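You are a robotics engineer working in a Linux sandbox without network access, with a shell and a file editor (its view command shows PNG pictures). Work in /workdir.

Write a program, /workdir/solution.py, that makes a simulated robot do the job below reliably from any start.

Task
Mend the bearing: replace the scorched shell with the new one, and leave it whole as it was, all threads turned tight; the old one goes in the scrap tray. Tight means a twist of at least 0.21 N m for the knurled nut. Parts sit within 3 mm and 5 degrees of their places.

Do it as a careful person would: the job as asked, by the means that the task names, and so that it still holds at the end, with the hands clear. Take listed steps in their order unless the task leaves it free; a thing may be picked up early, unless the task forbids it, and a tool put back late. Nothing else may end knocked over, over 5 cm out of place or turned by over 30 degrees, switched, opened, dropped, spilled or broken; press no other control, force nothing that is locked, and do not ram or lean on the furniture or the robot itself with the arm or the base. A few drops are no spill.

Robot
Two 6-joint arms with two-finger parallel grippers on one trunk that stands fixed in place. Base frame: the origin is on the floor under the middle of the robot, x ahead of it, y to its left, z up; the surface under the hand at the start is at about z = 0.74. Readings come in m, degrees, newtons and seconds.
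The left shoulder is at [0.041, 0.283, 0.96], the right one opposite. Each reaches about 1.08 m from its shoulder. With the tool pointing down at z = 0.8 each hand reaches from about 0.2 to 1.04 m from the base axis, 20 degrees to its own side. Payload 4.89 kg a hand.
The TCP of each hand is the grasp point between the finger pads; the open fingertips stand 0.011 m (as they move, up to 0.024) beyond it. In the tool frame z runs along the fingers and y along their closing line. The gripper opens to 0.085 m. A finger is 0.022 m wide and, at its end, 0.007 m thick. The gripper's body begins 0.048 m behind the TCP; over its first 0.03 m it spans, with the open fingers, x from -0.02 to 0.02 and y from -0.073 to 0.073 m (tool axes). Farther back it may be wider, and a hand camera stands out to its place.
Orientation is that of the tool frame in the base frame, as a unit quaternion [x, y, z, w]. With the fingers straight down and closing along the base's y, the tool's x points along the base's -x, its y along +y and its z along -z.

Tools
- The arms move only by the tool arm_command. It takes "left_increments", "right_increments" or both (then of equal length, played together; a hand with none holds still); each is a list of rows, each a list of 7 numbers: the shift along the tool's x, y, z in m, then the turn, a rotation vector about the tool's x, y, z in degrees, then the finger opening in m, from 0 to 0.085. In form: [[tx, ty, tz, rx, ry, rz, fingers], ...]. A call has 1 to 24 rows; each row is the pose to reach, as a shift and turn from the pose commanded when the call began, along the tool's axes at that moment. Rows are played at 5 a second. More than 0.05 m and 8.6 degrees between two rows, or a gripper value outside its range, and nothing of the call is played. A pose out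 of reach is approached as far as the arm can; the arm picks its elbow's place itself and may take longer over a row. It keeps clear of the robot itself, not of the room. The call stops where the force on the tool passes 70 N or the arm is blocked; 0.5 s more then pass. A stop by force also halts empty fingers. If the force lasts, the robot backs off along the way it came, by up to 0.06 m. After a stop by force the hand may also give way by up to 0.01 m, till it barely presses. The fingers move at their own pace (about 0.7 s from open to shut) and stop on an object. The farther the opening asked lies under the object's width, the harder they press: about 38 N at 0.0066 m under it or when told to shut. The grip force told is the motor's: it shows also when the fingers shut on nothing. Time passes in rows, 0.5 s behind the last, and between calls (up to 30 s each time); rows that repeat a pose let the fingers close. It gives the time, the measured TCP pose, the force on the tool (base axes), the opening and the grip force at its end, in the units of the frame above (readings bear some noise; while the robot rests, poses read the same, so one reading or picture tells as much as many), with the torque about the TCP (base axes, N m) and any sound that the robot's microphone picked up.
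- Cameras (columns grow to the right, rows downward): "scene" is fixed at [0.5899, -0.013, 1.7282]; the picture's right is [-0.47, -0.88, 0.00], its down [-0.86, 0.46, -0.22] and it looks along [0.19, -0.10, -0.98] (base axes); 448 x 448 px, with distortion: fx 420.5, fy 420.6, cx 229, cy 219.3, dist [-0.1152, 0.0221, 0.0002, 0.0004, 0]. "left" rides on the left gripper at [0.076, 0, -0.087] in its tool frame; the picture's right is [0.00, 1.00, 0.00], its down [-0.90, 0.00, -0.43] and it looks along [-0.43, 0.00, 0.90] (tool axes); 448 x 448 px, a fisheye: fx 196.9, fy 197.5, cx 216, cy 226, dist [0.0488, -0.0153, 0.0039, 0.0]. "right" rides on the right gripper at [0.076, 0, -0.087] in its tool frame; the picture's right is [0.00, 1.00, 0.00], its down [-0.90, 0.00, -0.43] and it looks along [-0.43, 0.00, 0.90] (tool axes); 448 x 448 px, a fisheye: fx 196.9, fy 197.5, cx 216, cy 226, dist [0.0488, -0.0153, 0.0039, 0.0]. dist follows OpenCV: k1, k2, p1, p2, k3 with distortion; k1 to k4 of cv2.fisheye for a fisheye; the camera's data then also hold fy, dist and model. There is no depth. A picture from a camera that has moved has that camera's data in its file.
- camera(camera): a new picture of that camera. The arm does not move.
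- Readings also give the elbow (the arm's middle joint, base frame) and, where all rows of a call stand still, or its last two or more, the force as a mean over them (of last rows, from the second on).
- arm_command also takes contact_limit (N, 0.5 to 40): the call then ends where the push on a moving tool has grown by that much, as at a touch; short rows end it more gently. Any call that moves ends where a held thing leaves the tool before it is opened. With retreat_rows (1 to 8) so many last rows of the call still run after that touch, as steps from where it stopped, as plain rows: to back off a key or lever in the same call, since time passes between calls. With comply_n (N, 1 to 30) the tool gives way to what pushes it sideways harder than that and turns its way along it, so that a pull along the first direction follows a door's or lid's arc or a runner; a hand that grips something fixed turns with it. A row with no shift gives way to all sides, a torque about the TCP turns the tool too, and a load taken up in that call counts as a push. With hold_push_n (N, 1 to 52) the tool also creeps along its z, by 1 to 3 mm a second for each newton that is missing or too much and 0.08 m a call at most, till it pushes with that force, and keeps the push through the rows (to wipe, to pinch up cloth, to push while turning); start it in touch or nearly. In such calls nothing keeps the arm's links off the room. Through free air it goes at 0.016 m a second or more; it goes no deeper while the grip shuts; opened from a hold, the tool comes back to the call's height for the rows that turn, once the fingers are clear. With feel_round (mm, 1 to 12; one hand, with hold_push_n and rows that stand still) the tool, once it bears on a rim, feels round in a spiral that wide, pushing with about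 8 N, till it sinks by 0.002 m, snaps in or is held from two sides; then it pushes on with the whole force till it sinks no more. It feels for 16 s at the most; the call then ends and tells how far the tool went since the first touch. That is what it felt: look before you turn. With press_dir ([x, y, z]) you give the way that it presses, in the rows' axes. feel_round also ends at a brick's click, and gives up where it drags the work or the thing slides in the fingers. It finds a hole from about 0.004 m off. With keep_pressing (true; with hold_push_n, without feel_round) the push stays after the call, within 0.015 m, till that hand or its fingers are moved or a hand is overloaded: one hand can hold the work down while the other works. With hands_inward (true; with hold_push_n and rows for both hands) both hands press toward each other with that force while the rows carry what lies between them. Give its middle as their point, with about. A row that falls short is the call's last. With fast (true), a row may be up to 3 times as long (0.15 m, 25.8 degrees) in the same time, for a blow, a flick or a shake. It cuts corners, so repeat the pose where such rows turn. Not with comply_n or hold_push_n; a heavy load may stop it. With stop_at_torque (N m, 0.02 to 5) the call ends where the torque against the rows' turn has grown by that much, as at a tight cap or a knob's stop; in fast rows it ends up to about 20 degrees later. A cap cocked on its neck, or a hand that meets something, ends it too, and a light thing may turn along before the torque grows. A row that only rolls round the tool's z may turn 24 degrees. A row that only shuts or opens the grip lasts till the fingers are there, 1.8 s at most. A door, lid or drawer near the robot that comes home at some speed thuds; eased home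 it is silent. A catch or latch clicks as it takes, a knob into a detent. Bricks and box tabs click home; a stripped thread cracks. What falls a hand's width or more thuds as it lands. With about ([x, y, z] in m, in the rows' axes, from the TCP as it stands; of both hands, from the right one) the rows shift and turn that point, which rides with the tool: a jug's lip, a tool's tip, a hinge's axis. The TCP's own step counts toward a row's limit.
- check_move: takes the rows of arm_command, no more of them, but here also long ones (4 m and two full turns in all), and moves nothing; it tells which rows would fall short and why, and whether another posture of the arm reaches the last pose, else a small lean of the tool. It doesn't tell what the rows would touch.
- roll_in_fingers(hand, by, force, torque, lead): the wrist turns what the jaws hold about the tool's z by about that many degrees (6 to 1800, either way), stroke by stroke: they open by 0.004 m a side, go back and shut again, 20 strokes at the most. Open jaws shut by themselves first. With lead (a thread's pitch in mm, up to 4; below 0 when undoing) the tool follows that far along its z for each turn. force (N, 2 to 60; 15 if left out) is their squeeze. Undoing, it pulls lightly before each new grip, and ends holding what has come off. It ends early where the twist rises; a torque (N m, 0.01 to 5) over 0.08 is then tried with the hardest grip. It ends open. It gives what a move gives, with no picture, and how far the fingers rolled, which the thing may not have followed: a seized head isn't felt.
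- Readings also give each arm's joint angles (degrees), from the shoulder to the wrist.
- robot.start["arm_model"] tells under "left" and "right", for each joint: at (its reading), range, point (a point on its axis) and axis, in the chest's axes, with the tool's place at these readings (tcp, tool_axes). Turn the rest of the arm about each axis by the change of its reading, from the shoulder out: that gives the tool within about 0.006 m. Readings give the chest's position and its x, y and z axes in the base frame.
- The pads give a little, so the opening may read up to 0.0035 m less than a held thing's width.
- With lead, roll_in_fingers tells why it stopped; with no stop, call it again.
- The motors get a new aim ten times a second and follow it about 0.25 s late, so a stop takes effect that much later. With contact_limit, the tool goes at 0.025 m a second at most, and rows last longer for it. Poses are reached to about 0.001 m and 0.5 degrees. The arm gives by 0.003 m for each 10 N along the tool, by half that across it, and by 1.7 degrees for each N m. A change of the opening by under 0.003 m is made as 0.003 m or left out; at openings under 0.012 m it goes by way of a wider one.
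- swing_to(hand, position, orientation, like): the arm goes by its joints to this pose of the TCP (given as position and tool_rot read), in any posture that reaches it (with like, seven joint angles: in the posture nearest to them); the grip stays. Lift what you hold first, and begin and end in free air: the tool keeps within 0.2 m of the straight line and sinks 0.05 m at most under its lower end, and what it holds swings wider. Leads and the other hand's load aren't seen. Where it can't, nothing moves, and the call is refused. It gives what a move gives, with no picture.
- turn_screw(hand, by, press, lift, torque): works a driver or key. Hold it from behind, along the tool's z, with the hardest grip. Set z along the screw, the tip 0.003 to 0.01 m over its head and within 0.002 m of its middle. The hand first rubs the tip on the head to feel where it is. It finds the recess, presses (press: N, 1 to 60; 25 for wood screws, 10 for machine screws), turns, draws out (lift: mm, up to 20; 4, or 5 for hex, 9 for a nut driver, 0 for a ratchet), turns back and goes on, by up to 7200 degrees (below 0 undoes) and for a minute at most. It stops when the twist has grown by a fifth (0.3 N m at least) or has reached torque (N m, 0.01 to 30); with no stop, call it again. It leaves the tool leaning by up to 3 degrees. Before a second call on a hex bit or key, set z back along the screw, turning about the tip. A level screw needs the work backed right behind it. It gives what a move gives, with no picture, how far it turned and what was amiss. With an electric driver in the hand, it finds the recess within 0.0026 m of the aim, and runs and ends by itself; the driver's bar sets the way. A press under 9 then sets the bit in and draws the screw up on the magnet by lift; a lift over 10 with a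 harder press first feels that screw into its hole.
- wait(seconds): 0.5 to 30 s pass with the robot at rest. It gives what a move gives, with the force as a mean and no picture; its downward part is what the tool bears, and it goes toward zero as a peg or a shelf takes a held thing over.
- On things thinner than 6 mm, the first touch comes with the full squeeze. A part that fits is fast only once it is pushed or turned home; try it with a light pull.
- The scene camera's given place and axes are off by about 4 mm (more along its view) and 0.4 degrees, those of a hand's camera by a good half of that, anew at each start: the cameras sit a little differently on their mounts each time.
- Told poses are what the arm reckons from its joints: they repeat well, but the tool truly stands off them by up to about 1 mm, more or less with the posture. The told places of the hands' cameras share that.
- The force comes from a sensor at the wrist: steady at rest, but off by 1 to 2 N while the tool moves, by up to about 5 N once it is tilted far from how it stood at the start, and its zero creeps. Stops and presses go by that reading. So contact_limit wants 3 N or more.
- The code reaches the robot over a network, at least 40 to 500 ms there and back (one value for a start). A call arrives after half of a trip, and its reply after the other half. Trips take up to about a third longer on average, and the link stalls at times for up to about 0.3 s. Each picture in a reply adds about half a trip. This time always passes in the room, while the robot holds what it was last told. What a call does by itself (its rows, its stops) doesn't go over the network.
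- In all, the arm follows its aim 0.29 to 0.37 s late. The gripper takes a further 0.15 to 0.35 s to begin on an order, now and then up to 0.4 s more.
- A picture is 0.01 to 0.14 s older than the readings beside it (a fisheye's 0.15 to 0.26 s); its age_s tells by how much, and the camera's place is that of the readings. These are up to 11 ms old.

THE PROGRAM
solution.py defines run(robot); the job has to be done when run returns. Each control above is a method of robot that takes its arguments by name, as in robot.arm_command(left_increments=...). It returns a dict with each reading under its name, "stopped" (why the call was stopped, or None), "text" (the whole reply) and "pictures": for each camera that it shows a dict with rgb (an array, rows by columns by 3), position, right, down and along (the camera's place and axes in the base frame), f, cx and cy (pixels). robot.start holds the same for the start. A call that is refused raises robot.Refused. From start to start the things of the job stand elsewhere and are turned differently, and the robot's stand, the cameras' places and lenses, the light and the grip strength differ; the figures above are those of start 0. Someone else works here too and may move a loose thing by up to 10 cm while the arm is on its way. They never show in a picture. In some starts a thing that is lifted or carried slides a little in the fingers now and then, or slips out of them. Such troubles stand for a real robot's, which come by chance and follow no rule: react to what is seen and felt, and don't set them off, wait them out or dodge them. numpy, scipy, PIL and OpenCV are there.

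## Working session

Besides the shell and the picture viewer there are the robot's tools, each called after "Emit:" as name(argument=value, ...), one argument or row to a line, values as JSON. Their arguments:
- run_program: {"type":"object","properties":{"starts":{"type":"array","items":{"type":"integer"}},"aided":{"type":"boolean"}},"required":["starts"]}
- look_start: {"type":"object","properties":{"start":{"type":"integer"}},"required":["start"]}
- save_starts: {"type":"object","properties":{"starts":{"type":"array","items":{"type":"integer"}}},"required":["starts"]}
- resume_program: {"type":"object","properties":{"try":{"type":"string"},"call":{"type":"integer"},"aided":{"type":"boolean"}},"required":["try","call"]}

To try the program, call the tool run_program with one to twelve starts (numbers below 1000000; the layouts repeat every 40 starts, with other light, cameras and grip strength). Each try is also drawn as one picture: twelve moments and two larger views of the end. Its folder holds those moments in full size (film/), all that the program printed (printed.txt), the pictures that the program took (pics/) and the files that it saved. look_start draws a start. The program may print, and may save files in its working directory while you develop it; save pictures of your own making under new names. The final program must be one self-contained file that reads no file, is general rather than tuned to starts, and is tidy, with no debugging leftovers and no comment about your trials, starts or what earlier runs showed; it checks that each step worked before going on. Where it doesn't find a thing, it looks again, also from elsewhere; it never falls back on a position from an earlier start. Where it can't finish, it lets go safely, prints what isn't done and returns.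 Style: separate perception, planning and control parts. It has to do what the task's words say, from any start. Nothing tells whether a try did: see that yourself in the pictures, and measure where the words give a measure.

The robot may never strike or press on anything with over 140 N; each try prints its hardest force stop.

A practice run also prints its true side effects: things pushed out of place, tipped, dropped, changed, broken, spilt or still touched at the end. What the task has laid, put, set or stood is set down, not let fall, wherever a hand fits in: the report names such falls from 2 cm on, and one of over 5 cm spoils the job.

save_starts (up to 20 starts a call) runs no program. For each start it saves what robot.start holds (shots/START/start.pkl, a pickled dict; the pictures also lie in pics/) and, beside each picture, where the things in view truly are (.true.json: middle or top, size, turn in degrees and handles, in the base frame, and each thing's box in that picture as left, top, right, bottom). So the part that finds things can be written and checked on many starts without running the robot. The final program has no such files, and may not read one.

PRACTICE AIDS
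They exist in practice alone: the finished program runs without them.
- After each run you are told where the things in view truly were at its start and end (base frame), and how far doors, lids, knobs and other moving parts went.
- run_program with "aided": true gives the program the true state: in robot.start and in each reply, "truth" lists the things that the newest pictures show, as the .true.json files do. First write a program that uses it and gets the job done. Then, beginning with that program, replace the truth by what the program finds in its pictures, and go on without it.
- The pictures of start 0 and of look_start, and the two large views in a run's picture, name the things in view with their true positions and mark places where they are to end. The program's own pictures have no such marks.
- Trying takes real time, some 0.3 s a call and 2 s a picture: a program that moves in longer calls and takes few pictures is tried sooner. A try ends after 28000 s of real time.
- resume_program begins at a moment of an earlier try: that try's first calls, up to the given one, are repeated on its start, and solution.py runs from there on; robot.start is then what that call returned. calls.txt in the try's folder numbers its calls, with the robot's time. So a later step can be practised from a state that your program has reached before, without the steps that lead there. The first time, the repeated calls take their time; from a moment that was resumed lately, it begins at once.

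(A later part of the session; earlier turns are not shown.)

```bash
cd /workdir && cat src/60_job.py; cat dev/trace.py dev/drop.py dev/mk.sh
```

```text
# ======================================================================================================
# The job: looking for things with the robot's cameras, and the steps of the repair
# ======================================================================================================

class Seeker:
    """Moves the cameras to where they see a thing, and keeps what is known of the workplace up to date."""

    CLOSE, HIGH = 0.13, 0.24

    def __init__(self, robot, work, planner, hands):
        self.work, self.planner, self.hands = work, planner, hands
        self.scene_camera = Camera(robot, 'scene', Estimate(np.eye(4)))

    def overview(self):
        self.hands.park()
        return self.scene_camera.view()

    def look_at(self, point, height, unlike=()):
        """A picture down on a point from the arm that is best placed for it; None if no arm gets there."""
        choices = [(*self.planner.viewpoint(arm, point, height, unlike), arm) for arm in self.hands.arms]
        cost, tool, arm = min(choices, key=lambda choice: choice[0] + (choice[2] is not self.hands.arms[0]))
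        if cost == np.inf:
            return None
        self.hands.travel(arm, tool, None if arm.load else FULL_OPENING)
        return arm.view()

    def map_table(self, view, without=None):
        self.work.map.add(view, self.work.bodies(without), self.work.table)

    def survey(self):
        """Notes roughly where the things stand, as far as the scene camera shows them."""
        work, view = self.work, self.overview()
        for part in (work.bearing, work.tray, work.board, work.new_shell):
            sightings = rough_sightings(view, part.kind, work.bodies(), work.table)
            part.place = sightings[0].place if sightings else None
        self.map_table(view)

    def wide_views(self, part):
        """Yields views to search in: over the part's last place, from the scene camera, then all along the table."""
        nearby = [] if part.place is None else [part.middle]
        sweep = [(x, y) for y in (0.0, -0.2, -0.4, 0.2, 0.4) for x in (0.75, 0.5)]
        for point in (*nearby, None, *sweep):
            view = self.overview() if point is None else self.look_at(point, self.HIGH)
            if view is not None:
                self.map_table(view, part)
                yield view

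    def leads(self, part):
        """Yields the points where a part may be, the likeliest first."""
        if part.place is not None:
            yield part.middle
        for view in self.wide_views(part):
            for sighting in rough_sightings(view, part.kind, self.work.bodies(part), self.work.table)[:3]:
                yield carry(sighting.place, part.kind.shape.middle)

    def sightings(self, part, views, point, earlier):
        """The likeliest poses for a part about a point, loose or on its seat, by the newest view alone and by
        that together with the one before it, from which the earlier sightings come."""
        work, kind, known = self.work, part.kind, self.work.bodies(part)
        sightings = find_poses(kind, views[-1], known, work.table, point, 0.15)
        if part.seat is not None and gap(point, work.seat(part)[:3, 3]) < 0.06:
            sightings += [judge(kind, lifted(work.seat(part), height), views[-1:], known, work.table, SEAT_FREEDOM)
                          for height in ((0.0, THREAD_START - CAP_TOP) if kind is NUT else (0.0,))]
        sightings = varied(kind, best_first(sightings), 5)
        if len(views) > 1:
            joint = [judge(kind, place, views[-2:], known, work.table, freedom)
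                     for place, _, freedom in sightings + earlier]
            alone = [sighting._replace(score=0.8 * sighting.score) for sighting in sightings]
            sightings = varied(kind, best_first(joint + alone), 5)
        return [sighting for sighting in sightings if sighting.score > 0.4 * kind.clear_score]

    def look_closely(self, part, point):
        """Looks for a part about a point, and again from other sides while its pose is in doubt."""
        kind, views, sightings = part.kind, [], []
        while len(views) < 4:
            view = self.look_at(point, self.CLOSE, [view.eye for view in views])
            if view is None:
                break
            views.append(view)
            sightings = self.sightings(part, views, point, sightings)
            found = [Body(kind.shape, sighting.place) for sighting in sightings[:1]]
            self.work.map.add(view, self.work.bodies(part) + found, self.work.table)
            if not sightings:
                break
            place, score, freedom = sightings[0]
            aimed_at, point = point, carry(place, kind.shape.middle)
            firm = len(views) > 1 or freedom is not FULL_FREEDOM
            if firm and score > kind.clear_score * (1 - 0.07 * (len(views) - 1)) and gap(aimed_at, point) < 0.05:
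                break
        if not sightings or sightings[0].score < 0.7 * kind.clear_score:
            return False
        part.place = sightings[0].place if part.place is None else kind.twin_like(sightings[0].place, part.place)
        return True

    def find(self, part):
        """Finds a part closely enough to work on it, searching ever wider."""
        tried = []
        for point in self.leads(part):
            if sum(gap(point, earlier) < 0.03 for earlier in tried) < 2:
                tried.append(point)
                if self.look_closely(part, point):
                    return
        raise Unfinished(f'the {part.name} was not found')

    def measure_bearing(self, arm):
        """Fits the bearing and the mount of this arm's camera together, from four sides and a touch on a nut."""
        work, hands = self.work, self.hands
        over = lifted(work.bearing.place, 0.095) @ DOWN
        tools = over @ np.array([turn('z', angle) for angle in range(0, 360, 15)])
        rolls = arm.chain.postures(tools)[1]
        views = []
        for roll in np.sign(arm.roll + 1e-6) * np.array([135, 45, -45, -135]):
            hands.travel(arm, tools[np.abs(rolls - roll).argmin()], FULL_OPENING)
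            views.append(arm.view())
        body = Body(BEARING.shape, Estimate(work.bearing.place, 5, (0.2, 0.2, 5)))
        fit_edges(views, [body], (8, 5, 3, 2))
        nut_top = pose(carry(body.place @ work.nuts[0].seat, (0, 0, NUT_HEIGHT + tip_reach(0))), arm.aim[:3, :3])
        arm.move(lifted(nut_top, 20 * MM), 0.0)
        if not arm.feel_to(lifted(nut_top, -8 * MM), 4.0, 1.5 * MM):
            raise Mishap('the fingers did not feel the bearing where it seemed to be')
        arm.settle()
        body = Body(BEARING.shape, Estimate(lifted(body.place, arm.tool[2, 3] - nut_top[2, 3]), (3, 3, 0), (0.2, 0.2, 3)))
        hands.withdraw(arm)
        if fit_edges(views, [body]) < 0.75 * BEARING.clear_score:
            raise Mishap('the pictures of the bearing do not agree')
        arm.camera.mount = Estimate(arm.camera.mount.value)
        work.set_bearing(body.place)
        for view in views:
            self.map_table(view)

    def measure_load(self, arm):
        """Fits how the load sits in the fingers, together with the housing below; gives the housing's pose."""
        part, grasp = arm.load
        view = arm.view(of_load=True)
        scenery = self.work.bodies(self.work.bearing)
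        housing = Body(HOUSING.shape, Estimate(self.work.bearing.place, 0.5, (0, 0, 0.3)))
        place, score, _ = fit_held(part.kind, arm.tool, arm.load_place, view, [housing, *scenery])
        if score < 0.6 * part.kind.clear_score:
            raise Mishap(f'the {part.name} does not show in the fingers as it should')
        arm.load = Load(part, grasp._replace(tool=inverse(place) @ arm.tool))
        fit_edges([view], [housing], (3, 2, 1.5), [Body(part.kind.shape, place), *scenery])
        return housing.place


class Job:
    """The steps of the repair. Each can be begun again after a mishap."""

    TRIES = 6
    NUDGES = [(0, 0), (0, 0)] + circle(0.9, sides=4) + [(0, 0)] + circle(1.6, start=30, end=390, sides=6)

    def __init__(self, robot):
        self.work = Workplace()
        self.planner = Planner(self.work)
        self.hands = Hands(robot, self.planner)
        self.seeker = Seeker(robot, self.work, self.planner, self.hands)

    @property
    def main(self):
        return self.hands.arms[0]

    def steps(self):
        work = self.work
        return [('find and measure the bearing', self.get_bearings, ()),
                *((f'unscrew the {nut.name}', self.set_aside, (nut,)) for nut in work.nuts),
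                ('take the cap off', self.set_aside, (work.cap,)),
                ('put the scorched shell in the scrap tray', self.scrap, (work.old_shell,)),
                ('seat the new shell', self.mount, (work.new_shell,)),
                ('put the cap on', self.mount, (work.cap,)),
                *((f'screw the {nut.name} on tight', self.screw_on, (nut,)) for nut in work.nuts),
                (f'check that the {work.nuts[0].name} is still tight', self.retighten, (work.nuts[0],)),
                ('check that the scorched shell is still in the tray', self.scrap, (work.old_shell,))]

    def persist(self, step, *arguments):
        """Does a step, and begins it again after each mishap."""
        for _ in range(self.TRIES):
            try:
                self.empty_hands()
                return step(*arguments)
            except Mishap as mishap:
                print(f'Trying again: {mishap}.')
        raise Unfinished('it failed too often')

    def empty_hands(self):
        for arm in self.hands.arms:
            if arm.load:
                self.seeker.map_table(arm.view())
                self.lay_aside(arm, arm.load.part.kind.rests)
            elif arm.squeezes():
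                self.hands.release(arm, arm.width + 8 * MM)

    def lay_aside(self, arm, rests):
        part, grasp = arm.load
        for rest in rests:
            place = self.planner.put(arm, part, grasp, self.planner.spots(part, rest, {arm, self.main}))[1]
            if place is not None:
                return self.hands.lay(arm, place)
        raise Unfinished(f'there is no room to lay the {part.name} down')

    def get_bearings(self):
        """Finds the things, and chooses the main arm: the one that best reaches the bearing and the tray."""
        work, planner = self.work, self.planner
        self.seeker.survey()
        if work.bearing.place is None:
            self.seeker.find(work.bearing)
        self.hands.arms.sort(key=planner.fitness_cost)
        self.seeker.find(work.bearing)
        self.hands.arms.sort(key=lambda arm: planner.fitness_cost(arm) == np.inf)
        self.seeker.measure_bearing(self.main)
        for part in (work.tray, work.new_shell):
            if part.place is None:
                self.seeker.find(part)

    def first_grasp(self, part):
        for _, grasp in self.planner.takes(self.main, part, part.kind.seating):
            return grasp
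        raise Unfinished(f'the {part.name} is out of reach')

    def take_off(self, part):
        """Takes a part off the bearing if it sits there; tells whether it did."""
        height = self.work.height_on_seat(part)
        if height is None:
            return False
        grasp = self.first_grasp(part)
        self.hands.reach_round(self.main, part, grasp)
        if part.kind is NUT:
            Threads(self.main).undo(height)
        self.hands.shut_on(self.main, part, grasp)
        self.hands.lift(self.main, part, grasp)
        return True

    def locate(self, part):
        """Finds a part, unless it sits untouched where the bearing's measure puts it."""
        if part.place is None or not np.allclose(part.place, self.work.seat(part)):
            self.seeker.find(part)

    def set_aside(self, part):
        self.locate(part)
        if self.take_off(part):
            self.lay_aside(self.main, part.kind.rests[:1])
        elif part.kind.shape.lowest(part.place) > self.work.table + 3 * MM:
            self.lay_anew(part)

    def lay_anew(self, part):
        """Moves a loose part to a free spot in the main arm's reach, and as near to upright as can be done."""
        for rest, arm in product(part.kind.rests, self.hands.arms):
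            goals = self.planner.spots(part, rest, {arm, self.main})
            transfer = self.planner.transfer(arm, part, part.kind.grasps, goals)
            if transfer:
                self.hands.take(arm, part, transfer.grasp)
                return self.hands.lay(arm, transfer.place)
        raise Mishap(f'there is no way to take the {part.name} where it lies')

    def scrap(self, part):
        """Sets a part down in the scrap tray, unless it shows there already."""
        work, planner = self.work, self.planner
        for _ in range(self.TRIES):
            self.locate(part)
            if not self.take_off(part):
                self.seeker.find(work.tray)
                if work.lies_in_tray(part):
                    return
                transfers = ((arm, planner.transfer(arm, part, part.kind.grasps, planner.in_tray(rest)))
                             for rest, arm in product(part.kind.rests, self.hands.arms))
                arm, transfer = next((entry for entry in transfers if entry[1]), (None, None))
                if not transfer:
                    self.lay_anew(part)
                    continue
                self.hands.take(arm, part, transfer.grasp)
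            arm = next(arm for arm in self.hands.arms if arm.load)
            self.seeker.find(work.tray)
            goals = [goal for rest in part.kind.rests for goal in planner.in_tray(rest)]
            place = planner.put(arm, part, arm.load.grasp, goals)[1]
            if place is None:
                self.lay_aside(arm, part.kind.rests)
            else:
                self.hands.lay(arm, place)
        raise Mishap(f'the {part.name} does not show in the tray')

    def fetch(self, part, seats):
        """Takes a part with the main hand in a grasp that suits one of its seats; gives that seat."""
        goals = [Goal(self.work.bearing.place @ seat, 0.0) for seat in seats]
        for _ in range(self.TRIES):
            self.seeker.find(part)
            if self.take_off(part):
                return min(seats, key=lambda seat: angle_between(self.work.bearing.place @ seat, self.main.load_place))
            transfer = self.planner.transfer(self.main, part, part.kind.seating, goals)
            if transfer:
                self.hands.take(self.main, part, transfer.grasp)
                return inverse(self.work.bearing.place) @ transfer.place
            self.lay_anew(part)
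        raise Mishap(f'the {part.name} could not be laid ready')

    def insert(self, seat, entry, force, is_home):
        """Lowers the load onto a seat, from the height at which it could first touch, and tries beside
        that line where it meets something on the way."""
        arm, part = self.main, self.main.load.part
        self.hands.travel(arm, lifted(self.work.bearing.place @ seat, entry + 14 * MM) @ arm.load.grasp.tool)
        for nudge in self.NUDGES:
            if nudge == (0, 0):
                arm.move(at_height(arm.aim, (lifted(self.work.bearing.place @ seat, entry + 10 * MM) @ arm.load.grasp.tool)[2, 3]))
                place = self.seeker.measure_load(arm) @ seat
            tool = shift(*np.multiply(nudge, MM)) @ place @ arm.load.grasp.tool
            if lean(tool @ DOWN) > 25:
                raise Mishap(f'the {part.name} has turned in the fingers')
            arm.move(at_height(tool, max(arm.aim[2, 3], tool[2, 3])))
            arm.feel_to(lifted(tool, -4 * MM), force, 2 * MM)
            if is_home(arm.tool[2, 3] - tool[2, 3]):
                return
            arm.move(lifted(arm.aim, 5 * MM))
        arm.move(lifted(tool, entry + 14 * MM))
        raise Mishap(f'the {part.name} did not go onto its seat')

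    def mount(self, part):
        """Puts the shell on the shaft, or the cap over the studs the way round that it was."""
        arm, work = self.main, self.work
        seats = [part.seat] if part.kind is CAP else part.kind.twins(part.seat)
        entry, force = (STUD_TOP, 9.0) if part.kind is CAP else (18 * MM, 6.0)
        self.insert(self.fetch(part, seats), entry, force, lambda height: height < 2.5 * MM)
        part.place = work.seat(part)
        self.hands.release(arm, arm.load.grasp.opening)
        self.seeker.find(part)
        height = work.height_on_seat(part)
        if height is None or height > 5 * MM:
            raise Mishap(f'the {part.name} does not show on its seat')
        part.place = work.seat(part)

    def screw_on(self, nut):
        arm, threads = self.main, Threads(self.main)
        thread_start = lifted(nut.seat, THREAD_START - CAP_TOP)
        seat = self.fetch(nut, nut.kind.twins(thread_start))
        arm.grip(Threads.LIGHT)
        self.insert(seat, STUD_TOP - THREAD_START, 5.0, lambda height: height < 2.2 * MM and threads.holds())
        nut.place, arm.load = self.work.bearing.place @ seat, None
        arm.grip(Threads.OPEN)
        arm.move(min((nut.place @ grasp.tool for grasp in NUT.seating), key=lambda tool: angle_between(tool, arm.aim)))
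        turns = threads.run_down()
        self.hands.withdraw(arm)
        if turns < 5.2:
            raise Mishap('the nut jammed on its way')
        nut.place = self.work.seat(nut)

    def retighten(self, nut):
        self.hands.reach_round(self.main, nut, self.first_grasp(nut))
        twist = Threads(self.main).tighten()
        self.hands.withdraw(self.main)
        if twist < Threads.LEAST_TWIST:
            raise Mishap(f'the {nut.name} is not tight')

    def wind_up(self):
        """Lays down what is still held, and takes the hands clear."""
        for _ in range(self.TRIES):
            try:
                self.empty_hands()
                return self.hands.park()
            except (Mishap, Unfinished) as trouble:
                print(f'While clearing away: {trouble}.')


def run(robot):
    job = Job(robot)
    to_do = job.steps()
    try:
        while to_do:
            name, step, arguments = to_do[0]
            job.persist(step, *arguments)
            print(f'Done: {name}.')
            to_do.pop(0)
    except Unfinished as reason:
        print(f'Giving up: {reason}. Not done: {"; ".join(step[0] for step in to_do)}.')
    job.wind_up()


# ---- development trace ----
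import pickle as _pk, time as _tm
_LOG = []; _TRUTH = {}
import builtins as _bi
def print(*a):
    t = ' '.join(map(str, a))
    with open('trace.txt', 'a') as f: f.write(t + '\n')
    if t.startswith(('Giving', 'While')) or (t.startswith('Trying') and not globals().get('_QUIET')): _bi.print(t[:110])
def _f(T):
    if T is None: return 'None'
    return '[%.1f %.1f %.1f] h%.1f l%.1f' % (*(T[:3,3]*1000), heading(T), lean(T))
def _wrapm(cls, name, show):
    old = getattr(cls, name)
    def new(self, *a, **k):
        t0 = _tm.process_time()
        r = old(self, *a, **k)
        print(show(self, r, *a, **k), '(%.1fs)' % (_tm.process_time()-t0))
        return r
    setattr(cls, name, new)
class _Rob:
    def __init__(s, r): s.r, s.start, s.Refused, s.n = r, r.start, r.Refused, 0
    def arm_command(s, **k):
        r = s.r.arm_command(**k); s.n += 1
        h = 'left' if 'left_increments' in k else 'right'; rows = k[h+'_increments']
        T = pose(r[h+'_position'], Rotation.from_quat(r[h+'_tool_rot']).as_matrix())
        print('    #%d %.1f %s n%d %s j6 %.0f F%s Mz%.2f w%.1f g%.0f %s %s %s' % (s.n, r['time'], h[0], len(rows), _f(T@DOWN), r[h+'_joint angles'][6], r[h+'_wrist_force'], r[h+'_moment'][2], r[h+'_width']*1000, r[h+'_grip_force'],
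              {a[:7]:b for a,b in k.items() if 'incr' not in a} or '', (r['stopped'] or '')[:100].replace('the force on the tool changed by as much as was asked','CONTACT'), [(a,str(r[a])[:80]) for a in r if 'reach' in a or 'sound' in a or 'hear' in a] or ''))
        return r
    def wait(s, **k): s.n += 1; return s.r.wait(**k)
    def camera(s, **k):
        r = s.r.camera(**k); s.n += 1
        if 'truth' in r:
            _TRUTH['now'] = r['truth']
        return r
_oldview = Camera.view
def _view(self, blockers=()):
    pic = self.robot.camera(camera=self.name)['pictures'][self.name]
    v = View(pic, self.tint, self.mount, blockers); w = _JOB[0].work
    _LOG.append(dict(n=self.robot.n, cam=self.name, pic=pic, tint=self.tint, mount=(self.mount.prior, self.mount.spread), table=w.table, truth=_TRUTH.get('now'),
                     places={p.name: p.place for p in w.parts}, arms={a.hand: (a.tool, a.width, a.load and (a.load.part.name, a.load.grasp.tool)) for a in _JOB[0].hands.arms}))
    print('  view %d (#%d) %s' % (len(_LOG)-1, self.robot.n, self.name))
    return v
Camera.view = _view
def _true(name):
    name = {'cap':'bearing cap','bearing':'bearing cap','first nut':'knurled nut','second nut':'knurled nut'}.get(name, name)
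    return ['%s y%.0f t%d' % (t['centre'], t['yaw'], t['tilt']) for t in _TRUTH.get('now', []) if t['name']==name and 'centre' in t] or ''
def _sg(s, r, part, views, point, earlier):
    _LOG[-1].update(part=part.name, point=point, nth=len(views), found=[tuple(x) for x in r])
    if not r: return '  sighting %s none %s' % (part.name, _true(part.name))
    x = r[0]
    return '  sighting %s %.2f%s mid %s h%.0f l%.0f %s next %s' % (part.name, x.score, 'F' if x.freedom is FULL_FREEDOM else 'S' if x.freedom is SEAT_FREEDOM else 'L', np.round(carry(x.place, part.kind.shape.middle)*1000,1).tolist(), heading(x.place), lean(x.place), _true(part.name), ['%.2f' % y.score for y in r[1:2]])
_wrapm(Seeker, 'sightings', _sg)
_wrapm(Seeker, 'survey', lambda s, r: '  survey ' + '; '.join('%s %s' % (p.name, _f(p.place)) for p in s.work.parts if p.place is not None))
_wrapm(Seeker, 'measure_bearing', lambda s, r, arm: '  bearing %s %s mount %s' % (arm.hand, _f(s.work.bearing.place), np.round(motion_of(arm.camera.mount.value)*[1e3,1e3,1e3,57.3,57.3,57.3],2)))
_wrapm(Seeker, 'measure_load', lambda s, r, arm: '  housing moved %s load %s %s' % (np.round(motion_of(inverse(s.work.bearing.place)@r)*[1e3,1e3,1e3,57.3,57.3,57.3],2), np.round(carry(arm.load_place, arm.load.part.kind.shape.middle)*1000,1), _true(arm.load.part.name)))
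_wrapm(Planner, 'transfer', lambda s, r, arm, part, g, goals: '  transfer %s %s %s' % (arm.hand, part.name, r and 'cost %.1f w%.0f take %s put %s' % (r.grasp.cost, r.grasp.width*1000, _f(part.place@r.grasp.tool@DOWN), _f(r.place))))
_wrapm(Threads, 'tighten', lambda s, r: '  tighten %.2f' % r)
_wrapm(Threads, 'run_down', lambda s, r: '  run down %.2f turns' % r)
_oldheld = fit_held
def fit_held(kind, tool, place, view, known):
    r = _oldheld(kind, tool, place, view, known)
    print('  held %.2f change in tool axes' % r.score, np.round(motion_of(inverse(tool) @ r.place @ inverse(place) @ tool)*[1e3,1e3,1e3,57.3,57.3,57.3],1))
    return r
_oldfit = fit_edges
def fit_edges(views, *a, **k):
    r = _oldfit(views, *a, **k)
    if len(views) > 1: print('  joint fit %.2f' % r)
    return r
_JOB = []
_oldinit = Job.__init__
def _init(self, robot): _oldinit(self, robot); _JOB.append(self)
Job.__init__ = _init
_oldrun = run
def run(robot):
    try: _oldrun(_Rob(robot))
    finally: _pk.dump(_LOG, open('log.pkl', 'wb'))

# ---- development harness: lets parts fall ----
import random as _rd
_QUIET = True
_COUNT = {}; _RNG = _rd.Random()
Job.TRIES = 9
def _want(arm, p):
    return arm.load and _COUNT.get((arm.load.part.name, len(_DONE)), 0) < 1 and _RNG.random() < p
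def _drop(arm):
    load, op = arm.load, arm.opening
    _COUNT[(load.part.name, len(_DONE))] = 1
    print('DROP', load.part.name, _f(arm.load_place))
    arm.load = None; arm.grip(op + 0.016); arm.grip(op); arm.load = load; arm.settle()
_DONE = []
_oldpersist = Job.persist
def _persist(self, *a):
    r = _oldpersist(self, *a); _DONE.append(1); return r
Job.persist = _persist
def _lift(self, arm, part, grasp):
    arm.load, part.place = Load(part, grasp), None
    if _want(arm, 0.5):
        arm.move(shift(_RNG.gauss(0, .0007), _RNG.gauss(0, .0007)) @ lifted(arm.aim, _RNG.uniform(0.03, 0.05)), stride=10 * MM); _drop(arm)
    arm.move(lifted(arm.aim, STANDOFF + 5 * MM), stride=10 * MM)
Hands.lift = _lift
def _follow(self, arm, target, opening):
    *route, end = self.planner.route(arm.aim, target, arm.solid)
    for waypoint in route + [end]:
        if gap(waypoint[:3, 3], arm.aim[:3, 3]) > 0.03 and _want(arm, 0.6):
            arm.move(pose(_RNG.uniform(0.1, 0.9) * (waypoint[:3, 3] - arm.aim[:3, 3])) @ arm.aim); _drop(arm)
        arm.move(waypoint, opening if waypoint is end else None)
Hands._follow = _follow
#!/bin/bash
cd /workdir
if [ "$1" = clean ]; then cat src/*.py > solution.py; else cat src/*.py dev/trace.py $1 > solution.py; fi
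python3 -c "import time;t=time.time();import solution;print('import %.1fs'%(time.time()-t))"; python3 -m pyflakes solution.py 2>/dev/null | head; wc -l solution.py
```

```bash
cd /workdir && for s in 13 17 19; do echo "=== $s"; grep -nE "DROP|Trying|Giving|Done|While" runs/012_start$s/trace.txt; done
```

```text
=== 13
24:Done: find and measure the bearing.
61:DROP first nut [732.5 24.5 858.7] h111.7 l0.2
64:Trying again: the first nut slipped out of the fingers.
102:Trying again: the fingers did not shut on the first nut.
149:Done: unscrew the first nut.
186:DROP second nut [810.7 31.6 880.5] h-33.2 l0.0
189:Trying again: the second nut slipped out of the fingers.
216:Done: unscrew the second nut.
222:DROP cap [811.4 -9.7 826.4] h90.0 l0.5
225:Trying again: the cap slipped out of the fingers.
240:Done: take the cap off.
246:DROP scorched shell [811.4 -11.0 824.5] h90.0 l0.1
249:Trying again: the scorched shell slipped out of the fingers.
274:Done: put the scorched shell in the scrap tray.
287:DROP new shell [735.5 14.2 824.4] h144.6 l0.0
290:Trying again: the new shell slipped out of the fingers.
471:Trying again: the new shell slipped out of the fingers.
685:Giving up: the new shell was not found. Not done: seat the new shell; put the cap on; screw the first nut on tight; screw the second nut on tight; check that the first nut is still tight; check that the scorched shell is still in the tray.
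=== 17
24:Done: find and measure the bearing.
60:DROP first nut [809.6 -53.0 863.3] h111.6 l0.1
63:Trying again: the first nut slipped out of the fingers.
393:Giving up: the first nut was not found. Not done: unscrew the first nut; unscrew the second nut; take the cap off; put the scorched shell in the scrap tray; seat the new shell; put the cap on; screw the first nut on tight; screw the second nut on tight; check that the first nut is still tight; check that the scorched shell is still in the tray.
=== 19
24:Done: find and measure the bearing.
60:DROP first nut [809.9 -52.2 866.8] h111.7 l0.3
63:Trying again: the first nut slipped out of the fingers.
229:Giving up: the first nut was not found. Not done: unscrew the first nut; unscrew the second nut; take the cap off; put the scorched shell in the scrap tray; seat the new shell; put the cap on; screw the first nut on tight; screw the second nut on tight; check that the first nut is still tight; check that the scorched shell is still in the tray.
```

```bash
cd /workdir && for s in 4 18 10 5 11 15; do echo "=== $s"; grep -nE "DROP|Trying|Giving|Done|While" runs/012_start$s/trace.txt; done
```

```text
=== 4
24:Done: find and measure the bearing.
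65:Done: unscrew the first nut.
107:Done: unscrew the second nut.
115:DROP cap [752.4 53.8 846.9] h90.2 l0.1
118:Trying again: the cap slipped out of the fingers.
123:Done: take the cap off.
128:DROP scorched shell [809.3 -9.3 825.8] h90.3 l0.2
131:Trying again: the scorched shell slipped out of the fingers.
156:Done: put the scorched shell in the scrap tray.
179:Done: seat the new shell.
188:Trying again: there is no way to take the cap where it lies.
197:Trying again: there is no way to take the cap where it lies.
206:Trying again: there is no way to take the cap where it lies.
215:Trying again: there is no way to take the cap where it lies.
224:Trying again: there is no way to take the cap where it lies.
233:Trying again: there is no way to take the cap where it lies.
242:Trying again: there is no way to take the cap where it lies.
251:Trying again: there is no way to take the cap where it lies.
260:Trying again: there is no way to take the cap where it lies.
261:Giving up: it failed too often. Not done: put the cap on; screw the first nut on tight; screw the second nut on tight; check that the first nut is still tight; check that the scorched shell is still in the tray.
=== 18
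24:Done: find and measure the bearing.
61:DROP first nut [743.2 -87.7 855.4] h111.6 l0.3
64:Trying again: the first nut slipped out of the fingers.
76:Done: unscrew the first nut.
113:DROP second nut [784.7 -1.6 872.2] h146.9 l0.1
116:Trying again: the second nut slipped out of the fingers.
163:Done: unscrew the second nut.
170:DROP cap [775.1 -38.9 847.0] h90.2 l0.2
173:Trying again: the cap slipped out of the fingers.
192:Done: take the cap off.
197:DROP scorched shell [810.5 -11.3 830.7] h90.0 l0.4
200:Trying again: the scorched shell slipped out of the fingers.
225:Done: put the scorched shell in the scrap tray.
324:DROP new shell [784.9 -216.6 790.7] h11.4 l18.2
327:Trying again: the new shell slipped out of the fingers.
342:Trying again: the fingers did not shut on the new shell.
380:Done: seat the new shell.
412:Trying again: there is no way to take the cap where it lies.
421:Trying again: there is no way to take the cap where it lies.
430:Trying again: there is no way to take the cap where it lies.
439:Trying again: there is no way to take the cap where it lies.
448:Trying again: there is no way to take the cap where it lies.
457:Trying again: there is no way to take the cap where it lies.
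466:Trying again: there is no way to take the cap where it lies.
475:Trying again: there is no way to take the cap where it lies.
484:Trying again: there is no way to take the cap where it lies.
485:Giving up: it failed too often. Not done: put the cap on; screw the first nut on tight; screw the second nut on tight; check that the first nut is still tight; check that the scorched shell is still in the tray.
=== 10
31:Done: find and measure the bearing.
72:Done: unscrew the first nut.
110:DROP second nut [745.4 42.8 859.6] h146.9 l0.5
113:Trying again: the second nut slipped out of the fingers.
118:Done: unscrew the second nut.
125:DROP cap [713.3 32.9 846.4] h90.0 l0.3
128:Trying again: the cap slipped out of the fingers.
133:Done: take the cap off.
138:DROP scorched shell [810.6 -9.6 829.4] h90.1 l0.5
141:Trying again: the scorched shell slipped out of the fingers.
166:Done: put the scorched shell in the scrap tray.
179:DROP new shell [865.4 -194.9 772.7] h178.8 l0.2
182:Trying again: the new shell slipped out of the fingers.
225:Done: seat the new shell.
237:DROP cap [792.5 -2.8 846.9] h90.2 l0.3
240:Trying again: the cap slipped out of the fingers.
288:Trying again: there is no way to take the cap where it lies.
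360:Trying again: there is no way to take the cap where it lies.
448:Trying again: there is no way to take the cap where it lies.
482:Trying again: there is no way to take the cap where it lies.
612:Giving up: the cap was not found. Not done: put the cap on; screw the first nut on tight; screw the second nut on tight; check that the first nut is still tight; check that the scorched shell is still in the tray.
=== 5
24:Done: find and measure the bearing.
60:DROP first nut [809.2 -52.1 867.4] h111.5 l0.3
63:Trying again: the first nut slipped out of the fingers.
75:Done: unscrew the first nut.
112:DROP second nut [730.8 45.8 855.1] h146.9 l0.4
115:Trying again: the second nut slipped out of the fingers.
120:Done: unscrew the second nut.
127:DROP cap [724.4 -30.6 845.2] h89.7 l0.1
130:Trying again: the cap slipped out of the fingers.
135:Done: take the cap off.
140:DROP scorched shell [808.3 -9.7 818.1] h89.8 l0.2
143:Trying again: the scorched shell slipped out of the fingers.
168:Done: put the scorched shell in the scrap tray.
191:Done: seat the new shell.
202:Trying again: the fingers did not shut on the cap.
225:DROP cap [641.3 -79.2 775.5] h83.1 l0.1
228:Trying again: the cap slipped out of the fingers.
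253:Done: put the cap on.
264:DROP first nut [755.8 -114.0 779.3] h115.1 l0.2
267:Trying again: the first nut slipped out of the fingers.
334:Trying again: the first nut did not go onto its seat.
409:Trying again: the first nut did not go onto its seat.
483:Trying again: the first nut did not go onto its seat.
557:Trying again: the first nut did not go onto its seat.
632:Trying again: the first nut did not go onto its seat.
719:Trying again: the first nut did not go onto its seat.
793:Trying again: the first nut did not go onto its seat.
867:Trying again: the first nut did not go onto its seat.
868:Giving up: it failed too often. Not done: screw the first nut on tight; screw the second nut on tight; check that the first nut is still tight; check that the scorched shell is still in the tray.
=== 11
24:Done: find and measure the bearing.
60:DROP first nut [811.4 -51.4 867.4] h111.6 l0.4
63:Trying again: the first nut slipped out of the fingers.
283:Giving up: the first nut was not found. Not done: unscrew the first nut; unscrew the second nut; take the cap off; put the scorched shell in the scrap tray; seat the new shell; put the cap on; screw the first nut on tight; screw the second nut on tight; check that the first nut is still tight; check that the scorched shell is still in the tray.
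=== 15
24:Done: find and measure the bearing.
60:DROP first nut [810.5 -51.4 871.7] h111.5 l0.3
63:Trying again: the first nut slipped out of the fingers.
76:Giving up: the first nut is out of reach. Not done: unscrew the first nut; unscrew the second nut; take the cap off; put the scorched shell in the scrap tray; seat the new shell; put the cap on; screw the first nut on tight; screw the second nut on tight; check that the first nut is still tight; check that the scorched shell is still in the tray.
```

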